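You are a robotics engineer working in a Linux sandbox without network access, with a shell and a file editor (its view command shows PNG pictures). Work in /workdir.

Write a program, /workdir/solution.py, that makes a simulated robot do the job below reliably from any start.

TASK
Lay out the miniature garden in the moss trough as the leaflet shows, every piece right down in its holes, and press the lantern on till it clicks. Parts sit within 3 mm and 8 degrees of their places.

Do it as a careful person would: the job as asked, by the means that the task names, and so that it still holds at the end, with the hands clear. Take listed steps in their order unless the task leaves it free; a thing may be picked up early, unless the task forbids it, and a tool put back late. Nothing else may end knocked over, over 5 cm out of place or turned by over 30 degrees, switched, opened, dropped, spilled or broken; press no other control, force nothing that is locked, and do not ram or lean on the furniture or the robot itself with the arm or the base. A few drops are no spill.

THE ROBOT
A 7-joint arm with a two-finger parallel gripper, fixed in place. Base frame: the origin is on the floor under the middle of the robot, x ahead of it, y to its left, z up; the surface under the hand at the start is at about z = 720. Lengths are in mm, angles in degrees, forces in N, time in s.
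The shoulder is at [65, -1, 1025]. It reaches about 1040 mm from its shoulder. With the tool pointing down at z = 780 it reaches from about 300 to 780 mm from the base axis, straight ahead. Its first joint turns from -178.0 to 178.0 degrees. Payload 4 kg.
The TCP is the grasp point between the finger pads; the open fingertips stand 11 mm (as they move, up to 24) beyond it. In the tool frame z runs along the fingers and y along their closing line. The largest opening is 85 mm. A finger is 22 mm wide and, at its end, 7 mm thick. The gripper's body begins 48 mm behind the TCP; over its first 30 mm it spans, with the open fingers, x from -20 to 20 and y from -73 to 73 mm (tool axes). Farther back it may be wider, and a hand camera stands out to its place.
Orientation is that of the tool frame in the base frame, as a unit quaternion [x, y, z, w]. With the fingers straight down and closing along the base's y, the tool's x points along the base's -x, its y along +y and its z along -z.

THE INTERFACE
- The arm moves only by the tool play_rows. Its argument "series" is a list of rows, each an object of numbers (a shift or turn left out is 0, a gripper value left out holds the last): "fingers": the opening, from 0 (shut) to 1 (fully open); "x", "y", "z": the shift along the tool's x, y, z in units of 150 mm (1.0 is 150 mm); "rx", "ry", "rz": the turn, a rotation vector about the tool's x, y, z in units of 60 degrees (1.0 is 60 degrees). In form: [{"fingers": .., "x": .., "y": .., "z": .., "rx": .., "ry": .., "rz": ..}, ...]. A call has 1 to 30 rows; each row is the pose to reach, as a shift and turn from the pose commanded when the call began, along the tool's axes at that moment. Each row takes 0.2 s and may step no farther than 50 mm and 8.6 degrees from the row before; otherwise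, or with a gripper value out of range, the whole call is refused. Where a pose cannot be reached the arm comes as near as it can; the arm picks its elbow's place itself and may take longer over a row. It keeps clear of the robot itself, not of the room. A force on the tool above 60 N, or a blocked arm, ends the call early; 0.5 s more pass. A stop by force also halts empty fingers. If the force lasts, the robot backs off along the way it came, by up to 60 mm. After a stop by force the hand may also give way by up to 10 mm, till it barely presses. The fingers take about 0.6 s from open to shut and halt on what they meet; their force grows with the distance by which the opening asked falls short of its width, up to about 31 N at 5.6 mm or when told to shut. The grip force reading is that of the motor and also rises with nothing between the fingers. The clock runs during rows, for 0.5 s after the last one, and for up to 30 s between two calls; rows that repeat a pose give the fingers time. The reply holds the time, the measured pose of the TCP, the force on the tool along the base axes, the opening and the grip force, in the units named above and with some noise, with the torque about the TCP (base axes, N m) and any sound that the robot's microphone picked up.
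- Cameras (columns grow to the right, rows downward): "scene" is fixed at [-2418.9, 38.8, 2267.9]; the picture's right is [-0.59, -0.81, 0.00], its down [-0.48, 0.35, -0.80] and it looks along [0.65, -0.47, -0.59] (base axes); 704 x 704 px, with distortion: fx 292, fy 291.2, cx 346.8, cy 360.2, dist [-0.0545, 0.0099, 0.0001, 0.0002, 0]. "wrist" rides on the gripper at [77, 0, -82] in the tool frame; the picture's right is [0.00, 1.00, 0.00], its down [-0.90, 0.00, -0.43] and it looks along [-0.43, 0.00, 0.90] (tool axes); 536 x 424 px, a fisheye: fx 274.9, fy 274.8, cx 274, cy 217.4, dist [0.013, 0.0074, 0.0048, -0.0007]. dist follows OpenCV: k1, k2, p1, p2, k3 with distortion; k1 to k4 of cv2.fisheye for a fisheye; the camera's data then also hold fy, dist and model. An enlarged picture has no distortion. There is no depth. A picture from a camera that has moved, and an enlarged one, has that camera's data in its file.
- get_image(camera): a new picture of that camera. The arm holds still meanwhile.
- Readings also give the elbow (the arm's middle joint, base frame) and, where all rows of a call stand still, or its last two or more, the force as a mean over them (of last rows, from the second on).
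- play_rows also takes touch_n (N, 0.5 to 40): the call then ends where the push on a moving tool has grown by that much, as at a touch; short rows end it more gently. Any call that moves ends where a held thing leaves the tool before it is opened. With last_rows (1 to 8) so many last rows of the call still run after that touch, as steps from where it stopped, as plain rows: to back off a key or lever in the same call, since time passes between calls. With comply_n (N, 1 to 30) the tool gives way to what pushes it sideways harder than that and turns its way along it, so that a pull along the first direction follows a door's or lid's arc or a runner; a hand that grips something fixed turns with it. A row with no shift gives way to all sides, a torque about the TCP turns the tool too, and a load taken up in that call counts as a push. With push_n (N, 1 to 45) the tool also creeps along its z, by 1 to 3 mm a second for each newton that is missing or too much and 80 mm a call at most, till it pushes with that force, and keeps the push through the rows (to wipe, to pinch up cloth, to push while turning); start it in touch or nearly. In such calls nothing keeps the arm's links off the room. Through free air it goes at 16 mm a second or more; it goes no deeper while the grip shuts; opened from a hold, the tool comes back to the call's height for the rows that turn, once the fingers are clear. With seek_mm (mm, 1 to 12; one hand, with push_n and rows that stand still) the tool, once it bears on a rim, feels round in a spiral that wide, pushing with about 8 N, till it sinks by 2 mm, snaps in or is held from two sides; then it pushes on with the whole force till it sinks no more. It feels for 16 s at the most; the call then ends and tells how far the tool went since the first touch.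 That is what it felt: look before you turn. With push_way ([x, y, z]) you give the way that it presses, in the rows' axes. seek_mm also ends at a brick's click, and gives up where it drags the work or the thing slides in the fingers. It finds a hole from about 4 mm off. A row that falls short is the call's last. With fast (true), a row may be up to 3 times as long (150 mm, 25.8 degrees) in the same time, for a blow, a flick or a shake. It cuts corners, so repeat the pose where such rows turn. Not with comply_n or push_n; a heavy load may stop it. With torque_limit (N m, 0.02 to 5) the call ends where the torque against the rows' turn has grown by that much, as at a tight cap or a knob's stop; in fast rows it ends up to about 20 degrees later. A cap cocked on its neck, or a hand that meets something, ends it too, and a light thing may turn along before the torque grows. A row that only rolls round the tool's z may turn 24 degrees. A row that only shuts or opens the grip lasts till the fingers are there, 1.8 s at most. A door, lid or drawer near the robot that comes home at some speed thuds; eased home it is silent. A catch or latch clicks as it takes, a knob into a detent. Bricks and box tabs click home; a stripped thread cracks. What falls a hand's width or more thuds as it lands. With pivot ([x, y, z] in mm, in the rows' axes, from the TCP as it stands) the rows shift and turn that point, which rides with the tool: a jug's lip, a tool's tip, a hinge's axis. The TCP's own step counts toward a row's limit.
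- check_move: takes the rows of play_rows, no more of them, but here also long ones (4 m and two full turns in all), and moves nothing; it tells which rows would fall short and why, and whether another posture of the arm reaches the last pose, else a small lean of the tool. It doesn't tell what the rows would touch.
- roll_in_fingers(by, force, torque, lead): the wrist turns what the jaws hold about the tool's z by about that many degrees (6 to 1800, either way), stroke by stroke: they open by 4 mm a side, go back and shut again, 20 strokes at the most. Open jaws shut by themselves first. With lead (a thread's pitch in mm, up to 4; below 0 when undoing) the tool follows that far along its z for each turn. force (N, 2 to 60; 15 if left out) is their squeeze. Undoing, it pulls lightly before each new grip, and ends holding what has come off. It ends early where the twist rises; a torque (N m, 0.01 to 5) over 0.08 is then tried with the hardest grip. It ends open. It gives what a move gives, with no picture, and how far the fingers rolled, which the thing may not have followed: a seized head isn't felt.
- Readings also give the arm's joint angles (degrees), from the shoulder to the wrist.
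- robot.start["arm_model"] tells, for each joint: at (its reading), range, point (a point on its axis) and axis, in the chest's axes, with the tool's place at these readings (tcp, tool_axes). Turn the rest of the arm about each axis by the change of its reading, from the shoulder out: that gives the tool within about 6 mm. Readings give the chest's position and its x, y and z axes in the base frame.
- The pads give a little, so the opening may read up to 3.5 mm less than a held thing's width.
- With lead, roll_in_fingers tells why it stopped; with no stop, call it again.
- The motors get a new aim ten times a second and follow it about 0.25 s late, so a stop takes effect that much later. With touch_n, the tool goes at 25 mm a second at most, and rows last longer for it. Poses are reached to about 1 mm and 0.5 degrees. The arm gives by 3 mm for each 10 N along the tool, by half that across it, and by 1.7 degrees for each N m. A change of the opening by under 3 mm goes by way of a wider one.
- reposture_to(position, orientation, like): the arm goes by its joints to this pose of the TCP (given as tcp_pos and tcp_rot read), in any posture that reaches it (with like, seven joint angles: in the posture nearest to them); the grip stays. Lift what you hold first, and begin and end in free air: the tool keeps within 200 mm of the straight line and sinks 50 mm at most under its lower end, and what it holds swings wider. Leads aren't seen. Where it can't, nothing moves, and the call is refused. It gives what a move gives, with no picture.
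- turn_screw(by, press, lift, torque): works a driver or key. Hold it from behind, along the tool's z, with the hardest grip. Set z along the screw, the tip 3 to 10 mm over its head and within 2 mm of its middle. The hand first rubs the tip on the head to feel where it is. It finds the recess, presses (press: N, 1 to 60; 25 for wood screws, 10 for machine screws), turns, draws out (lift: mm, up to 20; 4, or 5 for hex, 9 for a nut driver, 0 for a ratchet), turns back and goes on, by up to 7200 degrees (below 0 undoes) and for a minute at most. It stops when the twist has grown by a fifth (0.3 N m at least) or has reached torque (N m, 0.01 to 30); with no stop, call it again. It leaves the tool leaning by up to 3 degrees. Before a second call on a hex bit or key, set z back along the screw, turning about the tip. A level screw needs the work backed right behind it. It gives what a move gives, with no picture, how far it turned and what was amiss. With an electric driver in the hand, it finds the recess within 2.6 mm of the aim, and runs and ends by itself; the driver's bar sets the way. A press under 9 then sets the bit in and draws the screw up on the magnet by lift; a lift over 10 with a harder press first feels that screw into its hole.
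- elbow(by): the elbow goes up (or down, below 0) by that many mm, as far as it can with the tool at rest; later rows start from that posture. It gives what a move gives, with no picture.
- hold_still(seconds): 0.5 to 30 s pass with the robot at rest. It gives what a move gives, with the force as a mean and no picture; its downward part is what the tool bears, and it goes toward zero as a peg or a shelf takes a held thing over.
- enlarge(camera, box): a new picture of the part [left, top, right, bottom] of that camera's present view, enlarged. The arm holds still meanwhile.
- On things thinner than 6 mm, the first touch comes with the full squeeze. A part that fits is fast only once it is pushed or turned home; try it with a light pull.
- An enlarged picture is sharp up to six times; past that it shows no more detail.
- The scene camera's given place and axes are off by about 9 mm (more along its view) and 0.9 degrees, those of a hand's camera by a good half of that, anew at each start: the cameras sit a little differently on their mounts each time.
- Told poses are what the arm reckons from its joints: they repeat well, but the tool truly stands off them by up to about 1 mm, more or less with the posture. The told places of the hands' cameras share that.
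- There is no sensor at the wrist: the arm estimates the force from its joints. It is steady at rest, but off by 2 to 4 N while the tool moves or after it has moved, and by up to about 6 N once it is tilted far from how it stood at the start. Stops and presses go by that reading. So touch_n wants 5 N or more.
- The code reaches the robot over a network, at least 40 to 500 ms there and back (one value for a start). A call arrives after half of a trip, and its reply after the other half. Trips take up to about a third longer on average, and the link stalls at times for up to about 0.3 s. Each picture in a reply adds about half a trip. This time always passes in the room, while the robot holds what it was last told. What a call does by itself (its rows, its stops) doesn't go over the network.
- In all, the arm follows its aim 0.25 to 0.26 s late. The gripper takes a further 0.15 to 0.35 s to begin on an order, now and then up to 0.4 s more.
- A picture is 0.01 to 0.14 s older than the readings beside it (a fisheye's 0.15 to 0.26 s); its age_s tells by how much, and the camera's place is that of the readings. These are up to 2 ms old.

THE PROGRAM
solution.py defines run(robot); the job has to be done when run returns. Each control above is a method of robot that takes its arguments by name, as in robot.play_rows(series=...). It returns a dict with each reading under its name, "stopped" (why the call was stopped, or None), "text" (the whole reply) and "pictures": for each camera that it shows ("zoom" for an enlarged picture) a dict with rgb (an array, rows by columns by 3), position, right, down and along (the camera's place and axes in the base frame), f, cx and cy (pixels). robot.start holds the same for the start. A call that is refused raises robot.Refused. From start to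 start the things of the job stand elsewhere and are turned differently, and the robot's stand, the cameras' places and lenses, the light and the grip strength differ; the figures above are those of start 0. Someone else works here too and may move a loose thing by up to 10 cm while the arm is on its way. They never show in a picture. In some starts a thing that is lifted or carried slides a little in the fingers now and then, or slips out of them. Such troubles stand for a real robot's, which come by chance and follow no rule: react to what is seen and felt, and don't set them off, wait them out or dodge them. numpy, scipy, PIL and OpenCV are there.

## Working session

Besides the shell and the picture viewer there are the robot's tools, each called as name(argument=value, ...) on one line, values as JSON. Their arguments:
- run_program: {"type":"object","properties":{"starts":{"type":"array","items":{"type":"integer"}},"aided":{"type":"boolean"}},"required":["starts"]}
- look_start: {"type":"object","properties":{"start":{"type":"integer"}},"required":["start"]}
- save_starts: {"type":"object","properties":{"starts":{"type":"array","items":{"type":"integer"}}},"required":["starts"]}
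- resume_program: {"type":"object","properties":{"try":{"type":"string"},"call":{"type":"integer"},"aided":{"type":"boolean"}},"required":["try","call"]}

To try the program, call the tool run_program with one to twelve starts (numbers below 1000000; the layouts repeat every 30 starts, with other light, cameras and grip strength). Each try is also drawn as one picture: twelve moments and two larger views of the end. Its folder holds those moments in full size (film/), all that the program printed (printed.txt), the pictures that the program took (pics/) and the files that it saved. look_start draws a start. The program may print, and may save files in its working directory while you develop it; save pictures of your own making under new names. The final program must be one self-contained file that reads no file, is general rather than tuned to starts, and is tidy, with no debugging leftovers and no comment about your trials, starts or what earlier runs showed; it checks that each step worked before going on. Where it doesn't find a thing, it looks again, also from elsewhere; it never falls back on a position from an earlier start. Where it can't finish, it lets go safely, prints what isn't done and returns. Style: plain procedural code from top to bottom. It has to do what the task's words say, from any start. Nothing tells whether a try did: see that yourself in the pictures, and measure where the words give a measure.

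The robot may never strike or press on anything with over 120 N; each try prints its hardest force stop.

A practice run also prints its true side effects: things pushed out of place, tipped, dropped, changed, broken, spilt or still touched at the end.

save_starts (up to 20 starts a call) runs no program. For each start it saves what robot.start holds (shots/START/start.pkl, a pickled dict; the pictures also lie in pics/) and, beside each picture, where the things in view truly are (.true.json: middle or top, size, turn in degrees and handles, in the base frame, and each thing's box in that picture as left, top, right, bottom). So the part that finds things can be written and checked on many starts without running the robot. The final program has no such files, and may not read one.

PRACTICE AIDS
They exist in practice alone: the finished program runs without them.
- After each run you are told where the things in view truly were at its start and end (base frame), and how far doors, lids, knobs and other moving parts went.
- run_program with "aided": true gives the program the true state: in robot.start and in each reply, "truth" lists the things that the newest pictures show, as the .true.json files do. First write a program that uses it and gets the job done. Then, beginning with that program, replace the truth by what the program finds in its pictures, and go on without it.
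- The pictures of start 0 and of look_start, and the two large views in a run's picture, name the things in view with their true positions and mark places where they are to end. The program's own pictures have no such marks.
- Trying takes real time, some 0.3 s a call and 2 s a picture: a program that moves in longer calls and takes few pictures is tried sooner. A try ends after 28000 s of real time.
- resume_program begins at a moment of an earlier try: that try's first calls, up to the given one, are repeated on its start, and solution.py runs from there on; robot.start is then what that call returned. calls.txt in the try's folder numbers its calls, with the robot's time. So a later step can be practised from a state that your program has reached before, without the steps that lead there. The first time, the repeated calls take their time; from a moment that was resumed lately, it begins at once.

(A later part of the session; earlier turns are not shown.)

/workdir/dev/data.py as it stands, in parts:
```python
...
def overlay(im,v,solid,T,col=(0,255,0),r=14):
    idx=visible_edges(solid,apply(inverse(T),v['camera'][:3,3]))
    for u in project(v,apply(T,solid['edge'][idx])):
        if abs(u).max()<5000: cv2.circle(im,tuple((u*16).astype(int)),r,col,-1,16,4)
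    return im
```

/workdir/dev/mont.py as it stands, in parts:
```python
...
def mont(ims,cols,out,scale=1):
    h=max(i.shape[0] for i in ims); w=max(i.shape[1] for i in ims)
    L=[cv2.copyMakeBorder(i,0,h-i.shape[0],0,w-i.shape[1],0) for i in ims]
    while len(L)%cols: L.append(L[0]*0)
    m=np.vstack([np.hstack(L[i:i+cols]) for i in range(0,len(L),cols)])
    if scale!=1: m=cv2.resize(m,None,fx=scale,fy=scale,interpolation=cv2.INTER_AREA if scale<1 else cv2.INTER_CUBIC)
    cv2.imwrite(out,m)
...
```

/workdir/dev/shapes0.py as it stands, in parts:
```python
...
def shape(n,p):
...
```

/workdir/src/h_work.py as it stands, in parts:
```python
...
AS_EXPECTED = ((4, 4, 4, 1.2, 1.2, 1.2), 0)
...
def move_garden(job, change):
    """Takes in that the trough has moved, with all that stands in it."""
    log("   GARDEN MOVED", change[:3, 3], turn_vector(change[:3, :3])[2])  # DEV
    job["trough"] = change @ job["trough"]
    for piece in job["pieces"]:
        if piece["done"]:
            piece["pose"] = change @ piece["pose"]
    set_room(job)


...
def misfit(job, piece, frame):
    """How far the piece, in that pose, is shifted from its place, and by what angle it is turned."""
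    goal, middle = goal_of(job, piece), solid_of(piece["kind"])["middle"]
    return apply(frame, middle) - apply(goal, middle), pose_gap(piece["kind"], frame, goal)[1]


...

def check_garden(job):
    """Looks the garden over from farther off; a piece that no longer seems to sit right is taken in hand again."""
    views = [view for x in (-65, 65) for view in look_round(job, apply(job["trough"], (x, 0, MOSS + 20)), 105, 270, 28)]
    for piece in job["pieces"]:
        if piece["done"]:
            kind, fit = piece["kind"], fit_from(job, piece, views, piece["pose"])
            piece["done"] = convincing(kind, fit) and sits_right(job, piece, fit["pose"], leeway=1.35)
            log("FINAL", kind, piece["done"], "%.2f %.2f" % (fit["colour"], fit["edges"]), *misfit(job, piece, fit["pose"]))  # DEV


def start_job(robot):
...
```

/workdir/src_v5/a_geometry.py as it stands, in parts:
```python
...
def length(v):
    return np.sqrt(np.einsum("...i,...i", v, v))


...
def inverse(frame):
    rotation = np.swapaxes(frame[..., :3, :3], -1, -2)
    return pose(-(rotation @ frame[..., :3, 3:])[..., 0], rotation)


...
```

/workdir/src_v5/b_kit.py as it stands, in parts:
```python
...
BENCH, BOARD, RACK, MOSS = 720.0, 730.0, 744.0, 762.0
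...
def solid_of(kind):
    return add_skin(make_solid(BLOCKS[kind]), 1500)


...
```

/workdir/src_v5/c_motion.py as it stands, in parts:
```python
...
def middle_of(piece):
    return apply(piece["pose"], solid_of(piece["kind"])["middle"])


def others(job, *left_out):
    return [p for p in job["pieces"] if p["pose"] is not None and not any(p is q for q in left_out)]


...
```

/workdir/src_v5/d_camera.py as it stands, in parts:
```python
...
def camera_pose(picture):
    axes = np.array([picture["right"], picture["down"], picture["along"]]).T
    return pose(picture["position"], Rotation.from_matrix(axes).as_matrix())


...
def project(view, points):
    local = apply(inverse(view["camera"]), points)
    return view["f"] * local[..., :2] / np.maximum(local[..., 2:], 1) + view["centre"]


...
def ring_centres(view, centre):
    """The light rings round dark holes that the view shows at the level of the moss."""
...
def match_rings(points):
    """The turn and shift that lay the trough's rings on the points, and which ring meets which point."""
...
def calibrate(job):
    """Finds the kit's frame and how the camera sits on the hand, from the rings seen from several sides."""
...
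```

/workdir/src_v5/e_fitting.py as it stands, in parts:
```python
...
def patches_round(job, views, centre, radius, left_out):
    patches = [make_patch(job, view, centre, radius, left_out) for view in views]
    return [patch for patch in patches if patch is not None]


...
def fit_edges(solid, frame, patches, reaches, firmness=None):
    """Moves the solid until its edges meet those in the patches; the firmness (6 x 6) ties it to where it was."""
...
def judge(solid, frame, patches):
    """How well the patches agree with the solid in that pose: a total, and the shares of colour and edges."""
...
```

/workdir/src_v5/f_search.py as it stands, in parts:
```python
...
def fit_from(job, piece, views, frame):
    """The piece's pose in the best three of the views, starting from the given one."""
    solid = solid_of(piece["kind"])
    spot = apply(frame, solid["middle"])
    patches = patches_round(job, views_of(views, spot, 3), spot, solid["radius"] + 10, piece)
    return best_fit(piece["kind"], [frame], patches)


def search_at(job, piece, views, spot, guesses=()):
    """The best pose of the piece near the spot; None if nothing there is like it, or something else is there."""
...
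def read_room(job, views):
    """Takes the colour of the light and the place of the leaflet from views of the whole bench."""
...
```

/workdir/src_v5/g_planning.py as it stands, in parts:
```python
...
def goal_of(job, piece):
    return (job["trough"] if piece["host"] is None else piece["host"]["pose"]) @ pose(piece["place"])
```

run_program(starts=[7012,7020,7051,7082,7114,7145])

```text
start 7012: the program ran to its end; ended at 1314 s after 748 calls; force stops 0; side effects: none; picture: runs/020_start7012/film.png
truly, at the start (base frame, mm): model cottage middle [351.0, 352.0, 747.0], turned -179.0 degrees; stone well middle [358.0, 74.0, 736.0], turned -113.0 degrees; well canopy middle [688.0, -215.0, 737.0], turned 8.0 degrees; arched bridge middle [365.0, -87.0, 733.0], turned -114.0 degrees; model fir tree middle [691.0, 384.0, 763.0], turned -42.0 degrees; garden seat middle [444.0, 522.0, 738.0], turned -80.0 degrees; model lamp post middle [482.0, 560.0, 750.0], turned 33.0 degrees; picket fence middle [492.0, -195.0, 752.0], turned -90.0 degrees; picket fence middle [437.0, -195.0, 752.0], turned -90.0 degrees; picket fence middle [437.0, -97.0, 752.0], turned -90.0 degrees; spotted toadstool middle [432.0, -273.0, 752.0], turned -117.0 degrees; spotted toadstool middle [385.0, 7.0, 752.0], turned -113.0 degrees; thatched roof middle [527.0, 340.0, 755.0], turned -90.0 degrees; brick chimney middle [442.0, 340.0, 751.0], turned -90.0 degrees; post lantern middle [417.0, 400.0, 758.0], turned -48.0 degrees; moss trough middle [527.0, 125.0, 746.0], turned -90.0 degrees
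truly, at the end (base frame, mm): model cottage middle [574.0, 215.0, 775.0], turned -90.0 degrees; stone well middle [577.0, 37.0, 764.0], turned 155.0 degrees; well canopy middle [577.0, 37.0, 785.0], turned -90.0 degrees; arched bridge middle [519.0, 101.0, 768.0], turned -90.0 degrees; model fir tree middle [583.0, 143.0, 793.0], turned -135.0 degrees; garden seat middle [507.0, 223.0, 769.0], turned -90.0 degrees; model lamp post middle [511.0, 165.0, 780.0], turned 16.0 degrees; picket fence middle [462.0, 221.0, 770.0], turned -90.0 degrees; picket fence middle [461.0, 159.0, 770.0], turned -90.0 degrees; picket fence middle [461.0, 31.0, 770.0], turned -90.0 degrees; spotted toadstool middle [519.0, 13.0, 772.0], turned 158.0 degrees; spotted toadstool middle [499.0, 50.0, 772.0], turned 137.0 degrees; thatched roof middle [574.0, 214.0, 813.0], turned -90.0 degrees; brick chimney middle [574.0, 201.0, 833.0], turned -90.0 degrees; post lantern middle [511.0, 165.0, 816.0], turned -104.0 degrees; moss trough middle [527.0, 125.0, 746.0], turned -90.0 degrees
truly, parts that move: saucers drawer slides from 0 (shut) to 270 (open) mm: 0 at the start, 0 to 0 on the way, 0 at the end
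All pieces are in place.
The lantern clicked.

start 7020: the program ran to its end; ended at 1166 s after 702 calls; force stops 0; side effects: none; picture: runs/020_start7020/film.png
truly, at the start (base frame, mm): model cottage middle [121.0, 623.0, 753.0], turned 177.0 degrees; stone well middle [668.0, 6.0, 746.0], turned 75.0 degrees; arched bridge middle [532.0, 73.0, 743.0], turned 44.0 degrees; model fir tree middle [142.0, 465.0, 763.0], turned 55.0 degrees; garden seat middle [217.0, 376.0, 734.0], turned -94.0 degrees; model lamp post middle [216.0, 672.0, 760.0], turned -161.0 degrees; picket fence middle [663.0, 104.0, 752.0], turned -45.0 degrees; picket fence middle [554.0, 134.0, 752.0], turned -45.0 degrees; spotted toadstool middle [444.0, 110.0, 742.0], turned -172.0 degrees; spotted toadstool middle [320.0, 239.0, 742.0], turned 104.0 degrees; thatched roof middle [309.0, 741.0, 743.0], turned 25.0 degrees; brick chimney middle [249.0, 447.0, 751.0], turned -45.0 degrees; post lantern middle [152.0, 565.0, 758.0], turned 50.0 degrees; moss trough middle [461.0, 355.0, 746.0], turned -45.0 degrees; miniature garden board middle [461.0, 355.0, 732.0], turned -45.0 degrees
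truly, at the end (base frame, mm): model cottage middle [431.0, 451.0, 775.0], turned -45.0 degrees; stone well middle [559.0, 328.0, 764.0], turned 63.0 degrees; well canopy middle [558.0, 328.0, 785.0], turned 135.0 degrees; arched bridge middle [472.0, 333.0, 768.0], turned 135.0 degrees; model fir tree middle [488.0, 408.0, 793.0], turned -40.0 degrees; garden seat middle [378.0, 410.0, 769.0], turned -45.0 degrees; model lamp post middle [421.0, 372.0, 780.0], turned 141.0 degrees; picket fence middle [347.0, 376.0, 770.0], turned 135.0 degrees; picket fence middle [390.0, 333.0, 770.0], turned 135.0 degrees; picket fence middle [481.0, 242.0, 770.0], turned -45.0 degrees; spotted toadstool middle [494.0, 283.0, 772.0], turned 87.0 degrees; spotted toadstool middle [534.0, 270.0, 772.0], turned 159.0 degrees; thatched roof middle [431.0, 452.0, 813.0], turned -45.0 degrees; brick chimney middle [440.0, 442.0, 833.0], turned -45.0 degrees; post lantern middle [421.0, 372.0, 816.0], turned -15.0 degrees; moss trough middle [461.0, 355.0, 746.0], turned -45.0 degrees
All pieces are in place.
The lantern clicked.

start 7051: the program ran to its end; ended at 1221 s after 687 calls; force stops 0; side effects: none; picture: runs/020_start7051/film.png
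truly, at the start (base frame, mm): model cottage middle [714.0, 340.0, 747.0], turned 82.0 degrees; stone well middle [617.0, -140.0, 746.0], turned -90.0 degrees; well canopy middle [368.0, -163.0, 755.0], turned -107.0 degrees; arched bridge middle [671.0, -323.0, 741.0], turned -167.0 degrees; model fir tree middle [686.0, 450.0, 763.0], turned -84.0 degrees; garden seat middle [480.0, 480.0, 738.0], turned -165.0 degrees; model lamp post middle [463.0, 241.0, 760.0], turned 127.0 degrees; picket fence middle [492.0, -245.0, 752.0], turned -90.0 degrees; picket fence middle [437.0, -245.0, 752.0], turned -90.0 degrees; picket fence middle [437.0, -147.0, 752.0], turned -90.0 degrees; spotted toadstool middle [687.0, -234.0, 742.0], turned 160.0 degrees; spotted toadstool middle [371.0, -318.0, 742.0], turned -171.0 degrees; thatched roof middle [364.0, 455.0, 743.0], turned -37.0 degrees; brick chimney middle [442.0, 290.0, 751.0], turned -90.0 degrees; post lantern middle [416.0, 371.0, 758.0], turned 135.0 degrees; moss trough middle [527.0, 75.0, 746.0], turned -90.0 degrees
truly, at the end (base frame, mm): model cottage middle [574.0, 166.0, 775.0], turned -90.0 degrees; stone well middle [577.0, -13.0, 764.0], turned 69.0 degrees; well canopy middle [577.0, -13.0, 785.0], turned -90.0 degrees; arched bridge middle [519.0, 51.0, 768.0], turned 89.0 degrees; model fir tree middle [583.0, 93.0, 793.0], turned -178.0 degrees; garden seat middle [507.0, 173.0, 769.0], turned -90.0 degrees; model lamp post middle [511.0, 115.0, 780.0], turned -43.0 degrees; picket fence middle [461.0, 171.0, 770.0], turned -90.0 degrees; picket fence middle [461.0, 110.0, 770.0], turned -90.0 degrees; picket fence middle [461.0, -19.0, 770.0], turned -90.0 degrees; spotted toadstool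 middle [519.0, -37.0, 772.0], turned 143.0 degrees; spotted toadstool middle [499.0, 1.0, 772.0], turned 121.0 degrees; thatched roof middle [574.0, 165.0, 813.0], turned -90.0 degrees; brick chimney middle [575.0, 152.0, 833.0], turned -90.0 degrees; post lantern middle [511.0, 115.0, 816.0], turned 54.0 degrees; moss trough middle [527.0, 75.0, 746.0], turned -90.0 degrees
truly, parts that move: kitchen scale tare button slides from 0 (shut) to 2 (open) mm: -0 at the start, -0 to -0 on the way, -0 at the end
All pieces are in place.
The lantern clicked.

start 7082: the program ran to its end; ended at 1769 s after 1020 calls; force stops 0; side effects: none; picture: runs/020_start7082/film.png
truly, at the start (base frame, mm): model cottage middle [310.0, 448.0, 757.0], turned -94.0 degrees; stone well middle [853.0, 337.0, 736.0], turned 31.0 degrees; well canopy middle [762.0, 113.0, 738.0], turned -108.0 degrees; arched bridge middle [506.0, 184.0, 738.0], turned -158.0 degrees; model fir tree middle [358.0, 793.0, 773.0], turned 125.0 degrees; garden seat middle [336.0, 845.0, 733.0], turned -69.0 degrees; model lamp post middle [234.0, 486.0, 750.0], turned 147.0 degrees; picket fence middle [698.0, 210.0, 752.0], turned -45.0 degrees; picket fence middle [659.0, 171.0, 752.0], turned -45.0 degrees; picket fence middle [590.0, 241.0, 752.0], turned -45.0 degrees; spotted toadstool middle [830.0, 217.0, 752.0], turned 58.0 degrees; spotted toadstool middle [412.0, 357.0, 752.0], turned 169.0 degrees; thatched roof middle [100.0, 629.0, 744.0], turned -71.0 degrees; brick chimney middle [284.0, 553.0, 751.0], turned -45.0 degrees; post lantern middle [247.0, 651.0, 758.0], turned -91.0 degrees; moss trough middle [496.0, 461.0, 746.0], turned -45.0 degrees
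truly, at the end (base frame, mm): model cottage middle [465.0, 558.0, 775.0], turned -45.0 degrees; stone well middle [593.0, 435.0, 764.0], turned -54.0 degrees; well canopy middle [594.0, 435.0, 785.0], turned 134.0 degrees; arched bridge middle [508.0, 439.0, 768.0], turned 135.0 degrees; model fir tree middle [524.0, 513.0, 793.0], turned -144.0 degrees; garden seat middle [413.0, 516.0, 769.0], turned -45.0 degrees; model lamp post middle [456.0, 478.0, 780.0], turned -107.0 degrees; picket fence middle [382.0, 482.0, 770.0], turned -45.0 degrees; picket fence middle [426.0, 439.0, 770.0], turned 135.0 degrees; picket fence middle [516.0, 348.0, 770.0], turned -45.0 degrees; spotted toadstool middle [529.0, 389.0, 772.0], turned 2.0 degrees; spotted toadstool middle [570.0, 377.0, 772.0], turned -46.0 degrees; thatched roof middle [466.0, 558.0, 813.0], turned -45.0 degrees; brick chimney middle [475.0, 549.0, 833.0], turned -135.0 degrees; post lantern middle [456.0, 478.0, 816.0], turned 140.0 degrees; moss trough middle [496.0, 461.0, 746.0], turned -45.0 degrees
All pieces are in place.
The lantern clicked.

start 7114: the program ran to its end; ended at 1233 s after 737 calls; force stops 0; side effects: none; picture: runs/020_start7114/film.png
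truly, at the start (base frame, mm): model cottage middle [612.0, 240.0, 757.0], turned -90.0 degrees; stone well middle [395.0, -20.0, 746.0], turned -161.0 degrees; well canopy middle [333.0, -207.0, 732.0], turned -58.0 degrees; arched bridge middle [476.0, -419.0, 737.0], turned -10.0 degrees; model fir tree middle [398.0, 359.0, 773.0], turned -36.0 degrees; garden seat middle [356.0, 254.0, 728.0], turned -89.0 degrees; model lamp post middle [493.0, 432.0, 760.0], turned -123.0 degrees; picket fence middle [492.0, -295.0, 752.0], turned -90.0 degrees; picket fence middle [437.0, -295.0, 752.0], turned -90.0 degrees; picket fence middle [437.0, -197.0, 752.0], turned -90.0 degrees; spotted toadstool middle [656.0, -343.0, 752.0], turned -63.0 degrees; spotted toadstool middle [387.0, 53.0, 752.0], turned -29.0 degrees; thatched roof middle [527.0, 240.0, 755.0], turned -90.0 degrees; brick chimney middle [442.0, 240.0, 751.0], turned -90.0 degrees; post lantern middle [425.0, 276.0, 758.0], turned 87.0 degrees; moss trough middle [527.0, 25.0, 746.0], turned -90.0 degrees
truly, at the end (base frame, mm): model cottage middle [574.0, 115.0, 775.0], turned -90.0 degrees; stone well middle [577.0, -64.0, 764.0], turned 89.0 degrees; well canopy middle [577.0, -63.0, 785.0], turned 90.0 degrees; arched bridge middle [520.0, 1.0, 768.0], turned 90.0 degrees; model fir tree middle [583.0, 43.0, 793.0], turned -45.0 degrees; garden seat middle [507.0, 123.0, 769.0], turned -90.0 degrees; model lamp post middle [511.0, 64.0, 780.0], turned -165.0 degrees; picket fence middle [461.0, 121.0, 770.0], turned -90.0 degrees; picket fence middle [461.0, 59.0, 770.0], turned -90.0 degrees; picket fence middle [461.0, -69.0, 770.0], turned -90.0 degrees; spotted toadstool middle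 [499.0, -49.0, 772.0], turned -177.0 degrees; spotted toadstool middle [519.0, -87.0, 772.0], turned -42.0 degrees; thatched roof middle [574.0, 115.0, 813.0], turned -91.0 degrees; brick chimney middle [574.0, 103.0, 833.0], turned 90.0 degrees; post lantern middle [511.0, 64.0, 816.0], turned -168.0 degrees; moss trough middle [527.0, 25.0, 746.0], turned -90.0 degrees
truly, parts that move: dial turns from 0 (shut) to 355 (open) degrees: 0 at the start, 0 to 0 on the way, 0 at the end; saucers drawer slides from 0 (shut) to 270 (open) mm: 0 at the start, 0 to 0 on the way, 0 at the end
All pieces are in place.
The lantern clicked.

start 7145: the program ran to its end; ended at 1338 s after 670 calls; force stops 0; side effects: none; picture: runs/020_start7145/film.png
truly, at the start (base frame, mm): model cottage middle [334.0, 744.0, 757.0], turned -45.0 degrees; stone well middle [641.0, 443.0, 746.0], turned -45.0 degrees; well canopy middle [557.0, 158.0, 755.0], turned -20.0 degrees; arched bridge middle [482.0, 237.0, 737.0], turned -156.0 degrees; model fir tree middle [341.0, 865.0, 763.0], turned -97.0 degrees; garden seat middle [41.0, 722.0, 739.0], turned -106.0 degrees; model lamp post middle [121.0, 653.0, 760.0], turned -146.0 degrees; picket fence middle [627.0, 281.0, 752.0], turned -45.0 degrees; picket fence middle [588.0, 242.0, 752.0], turned -45.0 degrees; picket fence middle [519.0, 311.0, 752.0], turned -45.0 degrees; spotted toadstool middle [375.0, 401.0, 752.0], turned -156.0 degrees; spotted toadstool middle [262.0, 506.0, 752.0], turned -12.0 degrees; thatched roof middle [164.0, 536.0, 739.0], turned 55.0 degrees; brick chimney middle [213.0, 624.0, 751.0], turned -45.0 degrees; post lantern middle [150.0, 680.0, 758.0], turned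 -94.0 degrees; moss trough middle [426.0, 532.0, 746.0], turned -45.0 degrees
truly, at the end (base frame, mm): model cottage middle [395.0, 628.0, 775.0], turned -45.0 degrees; stone well middle [523.0, 505.0, 764.0], turned -122.0 degrees; well canopy middle [523.0, 505.0, 785.0], turned -45.0 degrees; arched bridge middle [437.0, 509.0, 768.0], turned -46.0 degrees; model fir tree middle [453.0, 584.0, 793.0], turned -29.0 degrees; garden seat middle [343.0, 587.0, 769.0], turned -45.0 degrees; model lamp post middle [386.0, 549.0, 780.0], turned 95.0 degrees; picket fence middle [311.0, 553.0, 770.0], turned -45.0 degrees; picket fence middle [355.0, 509.0, 770.0], turned -45.0 degrees; picket fence middle [445.0, 419.0, 770.0], turned -45.0 degrees; spotted toadstool middle [499.0, 447.0, 772.0], turned -124.0 degrees; spotted toadstool middle [459.0, 459.0, 772.0], turned 123.0 degrees; thatched roof middle [395.0, 629.0, 813.0], turned -45.0 degrees; brick chimney middle [404.0, 620.0, 833.0], turned 134.0 degrees; post lantern middle [386.0, 549.0, 816.0], turned -174.0 degrees; moss trough middle [426.0, 532.0, 746.0], turned -45.0 degrees
All pieces are in place.
The lantern clicked.
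```

run_program(starts=[8016,8047,8079,8110,8142,8173])

```text
start 8016: the program ran to its end; ended at 1408 s after 778 calls; force stops 0; side effects: none; picture: runs/021_start8016/film.png
truly, at the start (base frame, mm): model cottage middle [288.0, 350.0, 752.0], turned -112.0 degrees; stone well middle [872.0, 94.0, 741.0], turned -101.0 degrees; well canopy middle [656.0, 8.0, 738.0], turned -121.0 degrees; arched bridge middle [766.0, 33.0, 748.0], turned -127.0 degrees; model fir tree middle [454.0, 782.0, 734.0], turned 139.0 degrees; garden seat middle [178.0, 474.0, 732.0], turned 12.0 degrees; model lamp post middle [147.0, 559.0, 750.0], turned -174.0 degrees; picket fence middle [733.0, 104.0, 752.0], turned -45.0 degrees; picket fence middle [694.0, 65.0, 752.0], turned -45.0 degrees; picket fence middle [625.0, 134.0, 752.0], turned -45.0 degrees; spotted toadstool middle [499.0, 195.0, 752.0], turned 39.0 degrees; spotted toadstool middle [540.0, 73.0, 742.0], turned -115.0 degrees; thatched roof middle [462.0, 687.0, 739.0], turned 56.0 degrees; brick chimney middle [320.0, 447.0, 751.0], turned -45.0 degrees; post lantern middle [358.0, 475.0, 758.0], turned 70.0 degrees; moss trough middle [532.0, 355.0, 746.0], turned -45.0 degrees
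truly, at the end (base frame, mm): model cottage middle [501.0, 451.0, 775.0], turned -45.0 degrees; stone well middle [630.0, 328.0, 764.0], turned -128.0 degrees; well canopy middle [629.0, 329.0, 785.0], turned 135.0 degrees; arched bridge middle [543.0, 332.0, 768.0], turned -45.0 degrees; model fir tree middle [559.0, 407.0, 793.0], turned -178.0 degrees; garden seat middle [448.0, 410.0, 769.0], turned -46.0 degrees; model lamp post middle [492.0, 372.0, 780.0], turned -3.0 degrees; picket fence middle [417.0, 377.0, 770.0], turned -45.0 degrees; picket fence middle [461.0, 333.0, 770.0], turned -45.0 degrees; picket fence middle [551.0, 242.0, 770.0], turned -45.0 degrees; spotted toadstool middle [606.0, 270.0, 772.0], turned -160.0 degrees; spotted toadstool middle [565.0, 283.0, 772.0], turned 88.0 degrees; thatched roof middle [502.0, 451.0, 813.0], turned -45.0 degrees; brick chimney middle [511.0, 441.0, 833.0], turned -135.0 degrees; post lantern middle [492.0, 372.0, 816.0], turned 13.0 degrees; moss trough middle [532.0, 355.0, 746.0], turned -45.0 degrees
truly, parts that move: kitchen scale tare button slides from 0 (shut) to 2 (open) mm: -0 at the start, -0 to -0 on the way, -0 at the end
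roof: the arm stopped short (None)
All pieces are in place.
The lantern clicked.

start 8047: the program ran to its end; ended at 1721 s after 834 calls; force stops 0; side effects: none; picture: runs/021_start8047/film.png
truly, at the start (base frame, mm): model cottage middle [712.0, 437.0, 747.0], turned 99.0 degrees; stone well middle [515.0, -270.0, 746.0], turned 36.0 degrees; well canopy middle [652.0, -258.0, 748.0], turned -22.0 degrees; arched bridge middle [360.0, -179.0, 737.0], turned -39.0 degrees; model fir tree middle [612.0, 445.0, 775.0], turned -90.0 degrees; garden seat middle [367.0, 199.0, 733.0], turned 35.0 degrees; model lamp post middle [379.0, 492.0, 750.0], turned -161.0 degrees; picket fence middle [492.0, -195.0, 752.0], turned -90.0 degrees; picket fence middle [437.0, -195.0, 752.0], turned -90.0 degrees; picket fence middle [437.0, -97.0, 752.0], turned -90.0 degrees; spotted toadstool middle [345.0, 25.0, 742.0], turned -14.0 degrees; spotted toadstool middle [386.0, -88.0, 752.0], turned 127.0 degrees; thatched roof middle [364.0, 276.0, 743.0], turned -165.0 degrees; brick chimney middle [442.0, 340.0, 751.0], turned -90.0 degrees; post lantern middle [493.0, 459.0, 758.0], turned -113.0 degrees; moss trough middle [527.0, 125.0, 746.0], turned -90.0 degrees
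truly, at the end (base frame, mm): model cottage middle [574.0, 215.0, 775.0], turned -90.0 degrees; stone well middle [577.0, 36.0, 764.0], turned 32.0 degrees; well canopy middle [578.0, 37.0, 785.0], turned -90.0 degrees; arched bridge middle [520.0, 101.0, 768.0], turned -90.0 degrees; model fir tree middle [584.0, 143.0, 793.0], turned 178.0 degrees; garden seat middle [507.0, 222.0, 769.0], turned -90.0 degrees; model lamp post middle [512.0, 164.0, 780.0], turned 114.0 degrees; picket fence middle [461.0, 221.0, 770.0], turned -90.0 degrees; picket fence middle [461.0, 158.0, 770.0], turned -90.0 degrees; picket fence middle [461.0, 31.0, 770.0], turned -90.0 degrees; spotted toadstool middle [499.0, 51.0, 772.0], turned -73.0 degrees; spotted toadstool middle [520.0, 13.0, 772.0], turned 162.0 degrees; thatched roof middle [574.0, 215.0, 813.0], turned -90.0 degrees; brick chimney middle [574.0, 203.0, 833.0], turned -90.0 degrees; post lantern middle [512.0, 164.0, 816.0], turned 38.0 degrees; moss trough middle [527.0, 125.0, 746.0], turned -90.0 degrees
truly, parts that move: dial turns from 0 (shut) to 355 (open) degrees: 0 at the start, 0 to 0 on the way, 0 at the end; saucers drawer slides from 0 (shut) to 270 (open) mm: 0 at the start, 0 to 0 on the way, 0 at the end
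bridge: it is not where it was
fence: it cannot be made out in the fingers
All pieces are in place.
The lantern clicked.

start 8079: the program ran to its end; ended at 1336 s after 789 calls; force stops 0; side effects: none; picture: runs/021_start8079/film.png
truly, at the start (base frame, mm): model cottage middle [153.0, 407.0, 747.0], turned 19.0 degrees; stone well middle [633.0, 35.0, 746.0], turned -107.0 degrees; well canopy middle [812.0, 236.0, 737.0], turned 60.0 degrees; arched bridge middle [379.0, 203.0, 738.0], turned 58.0 degrees; model fir tree middle [88.0, 518.0, 763.0], turned -137.0 degrees; garden seat middle [122.0, 660.0, 738.0], turned -177.0 degrees; model lamp post middle [37.0, 589.0, 734.0], turned 43.0 degrees; picket fence middle [627.0, 139.0, 752.0], turned -45.0 degrees; picket fence middle [588.0, 101.0, 752.0], turned -45.0 degrees; picket fence middle [519.0, 170.0, 752.0], turned -45.0 degrees; spotted toadstool middle [312.0, 252.0, 742.0], turned 118.0 degrees; spotted toadstool middle [689.0, 77.0, 752.0], turned 162.0 degrees; thatched roof middle [239.0, 772.0, 749.0], turned 176.0 degrees; brick chimney middle [213.0, 482.0, 751.0], turned -45.0 degrees; post lantern middle [124.0, 553.0, 758.0], turned -87.0 degrees; moss trough middle [426.0, 390.0, 746.0], turned -45.0 degrees
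truly, at the end (base frame, mm): model cottage middle [394.0, 486.0, 775.0], turned -45.0 degrees; stone well middle [524.0, 363.0, 764.0], turned 75.0 degrees; well canopy middle [523.0, 363.0, 785.0], turned 135.0 degrees; arched bridge middle [437.0, 368.0, 768.0], turned 135.0 degrees; model fir tree middle [452.0, 443.0, 793.0], turned 138.0 degrees; garden seat middle [343.0, 446.0, 769.0], turned -46.0 degrees; model lamp post middle [387.0, 407.0, 780.0], turned -125.0 degrees; picket fence middle [311.0, 412.0, 770.0], turned -45.0 degrees; picket fence middle [355.0, 367.0, 770.0], turned 135.0 degrees; picket fence middle [445.0, 278.0, 770.0], turned -45.0 degrees; spotted toadstool middle [499.0, 306.0, 772.0], turned 170.0 degrees; spotted toadstool middle [459.0, 318.0, 772.0], turned -170.0 degrees; thatched roof middle [394.0, 486.0, 813.0], turned -45.0 degrees; brick chimney middle [404.0, 476.0, 833.0], turned -45.0 degrees; post lantern middle [387.0, 407.0, 816.0], turned -102.0 degrees; moss trough middle [426.0, 390.0, 746.0], turned -45.0 degrees
truly, parts that move: kitchen scale tare button slides from 0 (shut) to 2 (open) mm: -0 at the start, -0 to -0 on the way, -0 at the end
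canopy: it is not where it was
All pieces are in place.
The lantern clicked.

start 8110: the program ran to its end; ended at 1431 s after 766 calls; force stops 0; side effects: none; picture: runs/021_start8110/film.png
truly, at the start (base frame, mm): model cottage middle [263.0, 673.0, 757.0], turned -45.0 degrees; stone well middle [571.0, 373.0, 746.0], turned -45.0 degrees; well canopy middle [706.0, 215.0, 750.0], turned 54.0 degrees; arched bridge middle [382.0, 174.0, 738.0], turned 140.0 degrees; model fir tree middle [267.0, 803.0, 763.0], turned 71.0 degrees; garden seat middle [108.0, 475.0, 732.0], turned 8.0 degrees; model lamp post middle [78.0, 493.0, 750.0], turned -84.0 degrees; picket fence middle [556.0, 210.0, 752.0], turned -45.0 degrees; picket fence middle [518.0, 171.0, 752.0], turned -45.0 degrees; picket fence middle [448.0, 241.0, 752.0], turned -45.0 degrees; spotted toadstool middle [305.0, 289.0, 742.0], turned -176.0 degrees; spotted toadstool middle [643.0, 130.0, 742.0], turned -162.0 degrees; thatched roof middle [199.0, 387.0, 740.0], turned -63.0 degrees; brick chimney middle [143.0, 553.0, 751.0], turned -45.0 degrees; post lantern middle [99.0, 569.0, 758.0], turned 27.0 degrees; moss trough middle [355.0, 461.0, 746.0], turned -45.0 degrees
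truly, at the end (base frame, mm): model cottage middle [324.0, 558.0, 775.0], turned -45.0 degrees; stone well middle [453.0, 434.0, 764.0], turned 132.0 degrees; well canopy middle [452.0, 434.0, 785.0], turned 135.0 degrees; arched bridge middle [366.0, 438.0, 768.0], turned 135.0 degrees; model fir tree middle [382.0, 514.0, 793.0], turned 130.0 degrees; garden seat middle [271.0, 516.0, 769.0], turned -45.0 degrees; model lamp post middle [315.0, 478.0, 780.0], turned 46.0 degrees; picket fence middle [241.0, 483.0, 770.0], turned 135.0 degrees; picket fence middle [285.0, 438.0, 770.0], turned -45.0 degrees; picket fence middle [375.0, 348.0, 770.0], turned -45.0 degrees; spotted toadstool middle [429.0, 377.0, 772.0], turned 167.0 degrees; spotted toadstool middle [388.0, 389.0, 772.0], turned 72.0 degrees; thatched roof middle [324.0, 558.0, 813.0], turned -45.0 degrees; brick chimney middle [333.0, 549.0, 833.0], turned -45.0 degrees; post lantern middle [315.0, 478.0, 816.0], turned 31.0 degrees; moss trough middle [355.0, 461.0, 746.0], turned -45.0 degrees
well: there is no room to grip it
All pieces are in place.
The lantern clicked.

start 8142: the program ran to its end; ended at 1184 s after 744 calls; force stops 0; side effects: none; picture: runs/021_start8142/film.png
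truly, at the start (base frame, mm): model cottage middle [174.0, 416.0, 754.0], turned 80.0 degrees; stone well middle [571.0, 373.0, 746.0], turned -45.0 degrees; well canopy middle [717.0, 247.0, 749.0], turned -13.0 degrees; arched bridge middle [550.0, 103.0, 748.0], turned -133.0 degrees; model fir tree middle [73.0, 789.0, 763.0], turned -1.0 degrees; garden seat middle [-25.0, 675.0, 734.0], turned 127.0 degrees; model lamp post middle [43.0, 757.0, 730.0], turned -128.0 degrees; picket fence middle [556.0, 210.0, 752.0], turned -45.0 degrees; picket fence middle [518.0, 171.0, 752.0], turned -45.0 degrees; picket fence middle [448.0, 241.0, 752.0], turned -45.0 degrees; spotted toadstool middle [449.0, 180.0, 752.0], turned 159.0 degrees; spotted toadstool middle [698.0, 349.0, 742.0], turned 92.0 degrees; thatched roof middle [27.0, 546.0, 740.0], turned -99.0 degrees; brick chimney middle [143.0, 553.0, 751.0], turned -45.0 degrees; post lantern middle [135.0, 634.0, 758.0], turned 80.0 degrees; moss trough middle [355.0, 461.0, 746.0], turned -45.0 degrees
truly, at the end (base frame, mm): model cottage middle [324.0, 558.0, 775.0], turned -45.0 degrees; stone well middle [453.0, 434.0, 764.0], turned -52.0 degrees; well canopy middle [452.0, 434.0, 785.0], turned 135.0 degrees; arched bridge middle [366.0, 439.0, 768.0], turned 135.0 degrees; model fir tree middle [382.0, 513.0, 793.0], turned 7.0 degrees; garden seat middle [271.0, 516.0, 769.0], turned -46.0 degrees; model lamp post middle [315.0, 478.0, 780.0], turned 52.0 degrees; picket fence middle [240.0, 482.0, 770.0], turned -45.0 degrees; picket fence middle [285.0, 438.0, 770.0], turned 135.0 degrees; picket fence middle [375.0, 348.0, 770.0], turned -44.0 degrees; spotted toadstool middle [429.0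, 376.0, 772.0], turned -145.0 degrees; spotted toadstool middle [388.0, 389.0, 772.0], turned 133.0 degrees; thatched roof middle [324.0, 559.0, 813.0], turned -45.0 degrees; brick chimney middle [333.0, 549.0, 833.0], turned -45.0 degrees; post lantern middle [315.0, 478.0, 816.0], turned 27.0 degrees; moss trough middle [355.0, 461.0, 746.0], turned -45.0 degrees
truly, parts that move: kitchen scale tare button slides from 0 (shut) to 2 (open) mm: -0 at the start, -0 to -0 on the way, -0 at the end
All pieces are in place.
The lantern clicked.

start 8173: the program ran to its end; ended at 1260 s after 719 calls; force stops 0; side effects: none; picture: runs/021_start8173/film.png
truly, at the start (base frame, mm): model cottage middle [256.0, 807.0, 752.0], turned -4.0 degrees; stone well middle [672.0, 371.0, 736.0], turned 147.0 degrees; well canopy middle [678.0, 277.0, 743.0], turned -22.0 degrees; arched bridge middle [422.0, 132.0, 738.0], turned -2.0 degrees; model fir tree middle [-66.0, 658.0, 763.0], turned -9.0 degrees; garden seat middle [17.0, 576.0, 734.0], turned -173.0 degrees; model lamp post middle [3.0, 759.0, 760.0], turned -166.0 degrees; picket fence middle [521.0, 245.0, 752.0], turned -45.0 degrees; picket fence middle [482.0, 207.0, 752.0], turned -45.0 degrees; picket fence middle [413.0, 276.0, 752.0], turned -45.0 degrees; spotted toadstool middle [360.0, 206.0, 742.0], turned 151.0 degrees; spotted toadstool middle [394.0, 236.0, 752.0], turned -152.0 degrees; thatched roof middle [62.0, 523.0, 740.0], turned 104.0 degrees; brick chimney middle [107.0, 588.0, 751.0], turned -45.0 degrees; post lantern middle [121.0, 656.0, 758.0], turned -121.0 degrees; moss trough middle [320.0, 496.0, 746.0], turned -45.0 degrees
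truly, at the end (base frame, mm): model cottage middle [289.0, 593.0, 775.0], turned -45.0 degrees; stone well middle [418.0, 470.0, 764.0], turned -163.0 degrees; well canopy middle [417.0, 470.0, 785.0], turned 135.0 degrees; arched bridge middle [331.0, 473.0, 768.0], turned -45.0 degrees; model fir tree middle [346.0, 549.0, 793.0], turned 91.0 degrees; garden seat middle [236.0, 552.0, 769.0], turned -45.0 degrees; model lamp post middle [280.0, 513.0, 780.0], turned -105.0 degrees; picket fence middle [205.0, 518.0, 770.0], turned 135.0 degrees; picket fence middle [249.0, 473.0, 770.0], turned 135.0 degrees; picket fence middle [339.0, 384.0, 770.0], turned 134.0 degrees; spotted toadstool middle [352.0, 424.0, 772.0], turned 115.0 degrees; spotted toadstool middle [394.0, 412.0, 772.0], turned 78.0 degrees; thatched roof middle [289.0, 593.0, 813.0], turned -45.0 degrees; brick chimney middle [298.0, 584.0, 833.0], turned -44.0 degrees; post lantern middle [280.0, 513.0, 816.0], turned 146.0 degrees; moss trough middle [320.0, 496.0, 746.0], turned -45.0 degrees
truly, parts that move: kitchen scale tare button slides from 0 (shut) to 2 (open) mm: -0 at the start, -0 to -0 on the way, -0 at the end
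All pieces are in place.
The lantern clicked.
```

```bash
cd /workdir/dev; cat > rp.py <<'E'
from data import *
import json
class R: start=pickle.load(open('/workdir/shots/0/start.pkl','rb'))
def open_run(d):
    d='/workdir/runs/'+d; fs=sorted(glob.glob(d+'/pics/*_zoom.json'),key=lambda f:int(os.path.basename(f).split('_')[0]))
    job=start_job(R)
    def view(i):
        f=fs[i]; p=json.load(open(f)); rgb=cv2.imread(f[:-4]+'png')[...,::-1].copy()
        tool=inverse(job['kit'])@camera_pose(p)@inverse(job['told_mount'])
        return dict(rgb=rgb,f=p['f'],centre=np.array([p['cx'],p['cy']]),camera=tool@job['mount'],tool=tool,gap=85,name=os.path.basename(f))
    v=view(1); c=aim(v); job['kit']=match_rings(ring_centres(view(0),c))[0]
    it=iter(range(1,7)); sol.go_to_viewpoint=lambda *a:None; sol.take_view=lambda *a:view(next(it)); sol.calibrate(job)
    read_room(job,[view(i) for i in range(7,31)])
    return job,view,len(fs)
def aim(v,z=MOSS):
    eye=v['camera'][:3,3]; ray=v['camera'][:3,:3]@np.r_[np.array(v['rgb'].shape[1::-1])/2-v['centre'],v['f']]
    return eye+ray*(z-eye[2])/ray[2]
def all_done(job):
    for p in job['pieces']: p.update(pose=goal_of(job,p),done=True)
E
cat > w1.py <<'E'
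from rp import *
job,view,n=open_run('021_start8110'); all_done(job)
for i in range(n-24,n): v=view(i); print(i,v['name'],aim(v).round(),v['f'])
E
python3 w1.py; cat mont.py
```

```text
170 740_zoom.json [226. -89. 762.] 884.6
171 748_zoom.json [ 82. -68. 762.] 533.9
172 751_zoom.json [ 85. -68. 762.] 498.4
173 758_zoom.json [ 96. -66. 762.] 781.0
174 761_zoom.json [ 99. -60. 762.] 783.6
175 764_zoom.json [ 85. -60. 762.] 782.5
176 768_zoom.json [-86.  -4. 762.] 601.2
177 771_zoom.json [-66.   4. 762.] 604.7
178 774_zoom.json [-79.   6. 762.] 601.8
179 777_zoom.json [ 63.   3. 762.] 599.9
180 780_zoom.json [ 69.  15. 762.] 598.4
181 783_zoom.json [ 50.  20. 762.] 602.5
182 787_zoom.json [ 87.  54. 762.] 901.8
183 790_zoom.json [ 86.  54. 762.] 888.0
184 794_zoom.json [ 83.  55. 762.] 906.8
185 798_zoom.json [ 87.  52. 762.] 902.5
186 801_zoom.json [ 86.  53. 762.] 898.3
187 804_zoom.json [ 83.  51. 762.] 900.4
188 808_zoom.json [-75.   1. 762.] 599.9
189 811_zoom.json [-64.  11. 762.] 600.3
190 814_zoom.json [-84.  15. 762.] 602.5
191 817_zoom.json [ 47.   4. 762.] 599.9
192 820_zoom.json [ 66.   4. 762.] 611.4
193 823_zoom.json [ 53.   8. 762.] 603.7
import sys,cv2,numpy as np
def mont(ims,cols,out,scale=1):
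    h=max(i.shape[0] for i in ims); w=max(i.shape[1] for i in ims)
    L=[cv2.copyMakeBorder(i,0,h-i.shape[0],0,w-i.shape[1],0) for i in ims]
    while len(L)%cols: L.append(L[0]*0)
    m=np.vstack([np.hstack(L[i:i+cols]) for i in range(0,len(L),cols)])
    if scale!=1: m=cv2.resize(m,None,fx=scale,fy=scale,interpolation=cv2.INTER_AREA if scale<1 else cv2.INTER_CUBIC)
    cv2.imwrite(out,m)
if __name__=='__main__':
    a=sys.argv[1:]; cols=int(a[0]); sc=float(a[1]); flip=a[2]=='f'
    ims=[cv2.imread(f) for f in a[3:]]
    if flip: ims=[np.ascontiguousarray(i[::-1,::-1]) for i in ims]
    mont(ims,cols,'/workdir/pics/m.png',sc)
```

```bash
cd /workdir/dev; cat > w2.py <<'E'
from rp import *
job,view,n=open_run('021_start8110'); all_done(job)
well=job['pieces'][3]; sd=solid_of('well')
for ids in (range(176,182),range(188,194)):
    f=fit_from(job,well,[view(i) for i in ids],well['pose']); print('overview',misfit(job,well,f['pose']),f['colour'],f['edges'],f['total'])
ims=[]
for ids in (range(182,185),range(185,188)):
    vs=[view(i) for i in ids]; spot=middle_of(well)
    f=search_at(job,well,vs,spot,[well['pose']]); print('close',misfit(job,well,f['pose']),f['colour'],f['edges'],f['total'],f['area'])
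    P=patches_round(job,vs,spot,1.3*sd['radius']+16,well); g=judge(sd,fit_edges(sd,well['pose'],P,(2.5,1.5,1,.7),np.diag(AS_EXPECTED[0])),P); print('  tied',misfit(job,well,g['pose']),g['colour'],g['edges'],g['total'],g['area'])
    for v in vs:
        im=overlay(bgr(v),v,sd,f['pose']); c=project(v,spot).astype(int); ims.append(im[max(c[1]-150,0):c[1]+150,max(c[0]-150,0):c[0]+150])
mont(ims,3,'/workdir/pics/m.png')
E
python3 w2.py
```

```text
overview (array([ 0.28, -1.  ,  3.74]), np.float64(0.7407463758760828)) 0.6117998839943273 0.8053056576501559 771.6802601729731
overview (array([-0.82, -0.16,  0.21]), np.float64(0.9533693508231208)) 0.5042218295010653 0.812198169156552 513.6012737930942
close (array([-0.25, -0.58, -0.94]), np.float64(178.32018139405062)) 0.5949545185217696 0.663096476830087 798.7140121514142 890.0
  tied (array([-0.17, -0.02,  0.06]), np.float64(0.165722958683058)) 0.6135904669217324 0.7487252172669544 745.3584011052073 876.0
close (array([-0.49, -0.23,  0.18]), np.float64(1.1091026165333253)) 0.4866497903105423 0.8310203661265102 985.81259965095 1277.0
  tied (array([-0.29,  0.05,  0.1 ]), np.float64(0.19164274267273132)) 0.4778904451471885 0.808286355627223 965.5750078967476 1276.0
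```

View /workdir/pics/m.png

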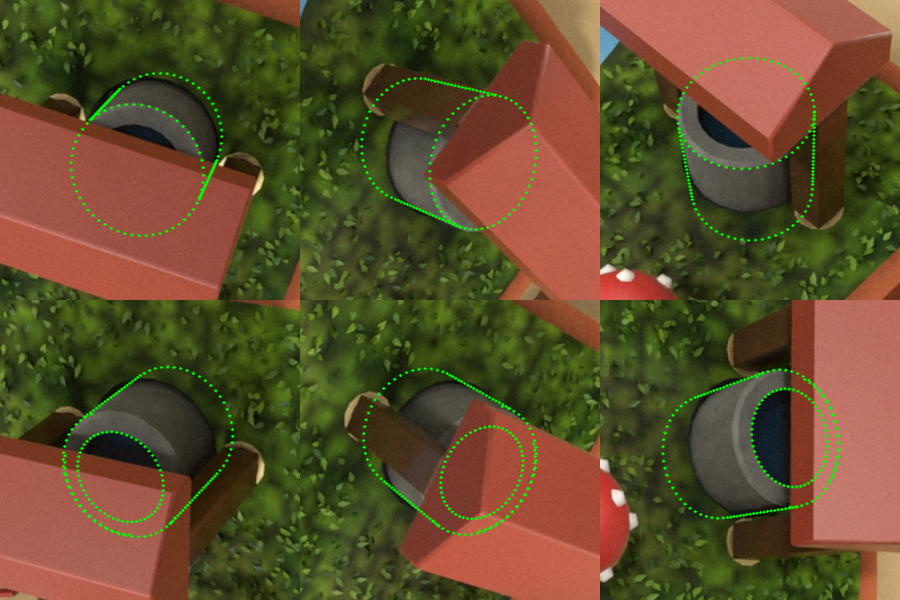

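```bash
cd /workdir; python3 - <<'E'
p='src/h_work.py'; s=open(p).read()
s=s.replace('''def check_garden(job):
''','''def is_covered(job, piece):
    """Whether a piece that sits right stands over this one, hiding it and keeping it in its place."""
    offsets = [middle_of(other) - middle_of(piece) for other in others(job, piece) if other["done"]]
    return any(offset[2] > 0 and length(offset[:2]) < 5 for offset in offsets)


def check_garden(job):
''')
s=s.replace('''    for piece in job["pieces"]:
        if piece["done"]:
            kind, fit =''','''    for piece in reversed(job["pieces"]):
        if piece["done"] and not is_covered(job, piece):
            kind, fit =''')
open(p,'w').write(s)
E
diff src_v5/h_work.py src/h_work.py; python3 dev/build.py; cd dev; cat > w3.py <<'E'
from rp import *
job,view,n=open_run('021_start8047')
print([(i,*aim(view(i))[:2].round().astype(int).tolist()) for i in range(n-50,n-6)])
E
python3 w3.py; awk '{d=$2-p; p=$2; if (NR>135 && NR<215) printf "%s:%s(%.1f) ", $1, substr($4,1,2), d}' ../runs/021_start8016/calls.txt
```

```text
281a282,287
> def is_covered(job, piece):
>     """Whether a piece that sits right stands over this one, hiding it and keeping it in its place."""
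>     offsets = [middle_of(other) - middle_of(piece) for other in others(job, piece) if other["done"]]
>     return any(offset[2] > 0 and length(offset[:2]) < 5 for offset in offsets)
> 
> 
285,286c291,292
<     for piece in job["pieces"]:
<         if piece["done"]:
---
>     for piece in reversed(job["pieces"]):
>         if piece["done"] and not is_covered(job, piece):
[(156, -320, 21), (157, -330, 18), (158, -322, 8), (159, -325, 16), (160, -113, -21), (161, -110, -21), (162, -96, -19), (163, -99, -13), (164, -97, -17), (165, 321, -24), (166, 319, -44), (167, 332, -36), (168, 324, -35), (169, -113, -66), (170, -109, -67), (171, -95, -67), (172, -89, -62), (173, -92, -59), (174, 326, -79), (175, 307, -91), (176, 325, -101), (177, 328, -90), (178, -53, -66), (179, -49, -66), (180, -33, -66), (181, -28, -62), (182, -29, -59), (183, 228, -79), (184, 209, -91), (185, 228, -101), (186, 226, -90), (187, 78, -67), (188, 78, -67), (189, 80, -67), (190, 327, -34), (191, 307, -24), (192, 314, -23), (193, 304, -15), (194, 286, -26), (195, 103, -64), (196, 104, -65), (197, 84, -68), (198, 95, -64), (199, 87, -64)]
136:ch(0.2) 137:pl(3.2) 138:en(0.2) 139:ch(0.4) 140:pl(2.7) 141:en(0.2) 142:el(2.2) 143:ch(0.3) 144:pl(3.9) 145:en(0.2) 146:el(3.3) 147:ch(0.2) 148:pl(2.8) 149:en(0.2) 150:pl(1.6) 151:pl(3.4) 152:pl(1.9) 153:pl(2.2) 154:ch(0.3) 155:pl(4.1) 156:ch(0.2) 157:pl(2.2) 158:en(0.2) 159:ch(0.3) 160:pl(2.5) 161:en(0.3) 162:ch(0.8) 163:pl(2.4) 164:en(0.2) 165:ch(0.4) 166:pl(2.3) 167:en(0.2) 168:el(2.2) 169:ch(0.2) 170:pl(3.8) 171:en(0.2) 172:el(3.1) 173:ch(0.2) 174:pl(6.0) 175:en(0.3) 176:pl(1.6) 177:pl(3.4) 178:pl(2.2) 179:pl(1.7) 180:ch(1.0) 181:pl(6.4) 182:ch(0.2) 183:pl(3.7) 184:en(0.2) 185:pl(2.0) 186:en(0.2) 187:pl(2.0) 188:pl(2.9) 189:pl(1.3) 190:pl(2.4) 191:ch(0.2) 192:pl(4.2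) 193:en(0.2) 194:ch(0.4) 195:pl(3.5) 196:en(0.2) 197:ch(0.4) 198:pl(3.5) 199:en(0.2) 200:ch(0.8) 201:pl(3.7) 202:en(0.2) 203:ch(0.3) 204:pl(3.4) 205:en(0.2) 206:ch(0.3) 207:pl(5.6) 208:en(0.4) 209:el(5.2) 210:ch(0.2) 211:pl(4.7) 212:en(0.3) 213:pl(1.6) 214:pl(3.4) 
```

```bash
cd /workdir/dev; cat > w4.py <<'E'
from rp import *
job,view,n=open_run('021_start8047')
ims=[cv2.resize(bgr(view(i)),(300,300),interpolation=cv2.INTER_AREA) for i in (186,187,188,189,190,191,194,196)]
mont(ims,4,'/workdir/pics/m.png')
job,view,n=open_run('021_start8016')
print([(i,*aim(view(i))[:2].round().astype(int).tolist()) for i in range(31,72)])
E
python3 w4.py; awk '{d=$2-p; p=$2; if ($4=="enlarge") {printf "[v%d] ", n++} else if (n>=32 && n<=70 && $4!="check_move") printf "%s%.1f ", substr($4,1,1), d; if (n>70) exit}' ../runs/021_start8016/calls.txt | sed 's/.*\[v31\]//'; echo;  awk '{d=$2-p; p=$2; if ($4=="enlarge") {printf "[v%d] ", n++} else if (n>=186 && $4!="check_move") printf "%s%.1f ", substr($4,1,1), d; if (n>197) exit}' ../runs/021_start8047/calls.txt | sed 's/.*\[v185\]//'
```

```text
[(31, -164, -161), (32, -181, -172), (33, -171, -184), (34, -171, -171), (35, -75, 46), (36, -79, 46), (37, -88, 50), (38, -93, 50), (39, -108, 53), (40, -287, 188), (41, -301, 179), (42, -269, 185), (43, -285, 189), (44, -286, 203), (45, -293, 197), (46, -293, 195), (47, -300, 185), (48, -271, 191), (49, -282, 170), (50, 0, 44), (51, 5, 44), (52, -134, 50), (53, -67, 37), (54, -82, 84), (55, -216, -72), (56, -225, -86), (57, -212, -88), (58, -215, -80), (59, -131, 47), (60, -130, 46), (61, -121, 33), (62, -42, 27), (63, -75, 93), (64, 417, 68), (65, 411, 49), (66, 436, 53), (67, 432, 55), (68, 76, 50), (69, 76, 50), (70, 92, 52), (71, 91, 55)]
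 p3.3 [v32] p5.6 p5.1 [v33] p4.9 p4.7 [v34] p1.5 p3.5 p2.1 p1.9 p3.5 [v35] p1.9 [v36] p1.7 p3.7 p1.8 p2.3 e2.0 p3.9 [v37] p4.1 [v38] p3.7 [v39] e3.3 p3.2 [v40] p2.7 [v41] e2.2 p3.9 [v42] e3.3 p2.8 [v43] p1.6 p3.4 p1.9 p2.2 p4.1 p2.2 [v44] p2.5 [v45] p2.4 [v46] p2.3 [v47] e2.2 p3.8 [v48] e3.1 p6.0 [v49] p1.6 p3.4 p2.2 p1.7 p6.4 p3.7 [v50] p2.0 [v51] p2.0 p2.9 p1.3 p2.4 p4.2 [v52] p3.5 [v53] p3.5 [v54] p3.7 [v55] p3.4 [v56] p5.6 [v57] e5.2 p4.7 [v58] p1.6 p3.4 p1.3 p2.1 e2.3 p4.4 [v59] p1.8 [v60] p1.7 p4.7 p1.8 p2.3 p4.4 [v61] p3.4 [v62] p4.5 [v63] p5.1 [v64] p3.9 [v65] p4.7 [v66] p2.9 [v67] p1.5 p3.4 p2.0 p1.9 p3.6 [v68] p1.9 [v69] p1.7 p4.2 p1.3 p2.3 e2.6 p3.7 [v70] 
 p4.4 [v186] p1.9 p3.6 p1.5 p2.1 p2.6 [v187] p2.3 [v188] p2.9 p1.7 p2.0 p1.7 p2.0 p2.1 p2.0 p2.1 p1.9 p1.7 p2.0 p1.9 p16.7 p2.2 [v189] p6.7 [v190] p2.1 p4.4 p1.9 p2.5 p5.1 [v191] p3.5 [v192] p4.0 [v193] e4.2 p7.0 [v194] p1.8 p3.5 p1.5 p2.1 p6.7 [v195] p2.2 [v196] p2.1 p4.0 p1.7 p2.5 e2.0 p3.7 [v197] 
```

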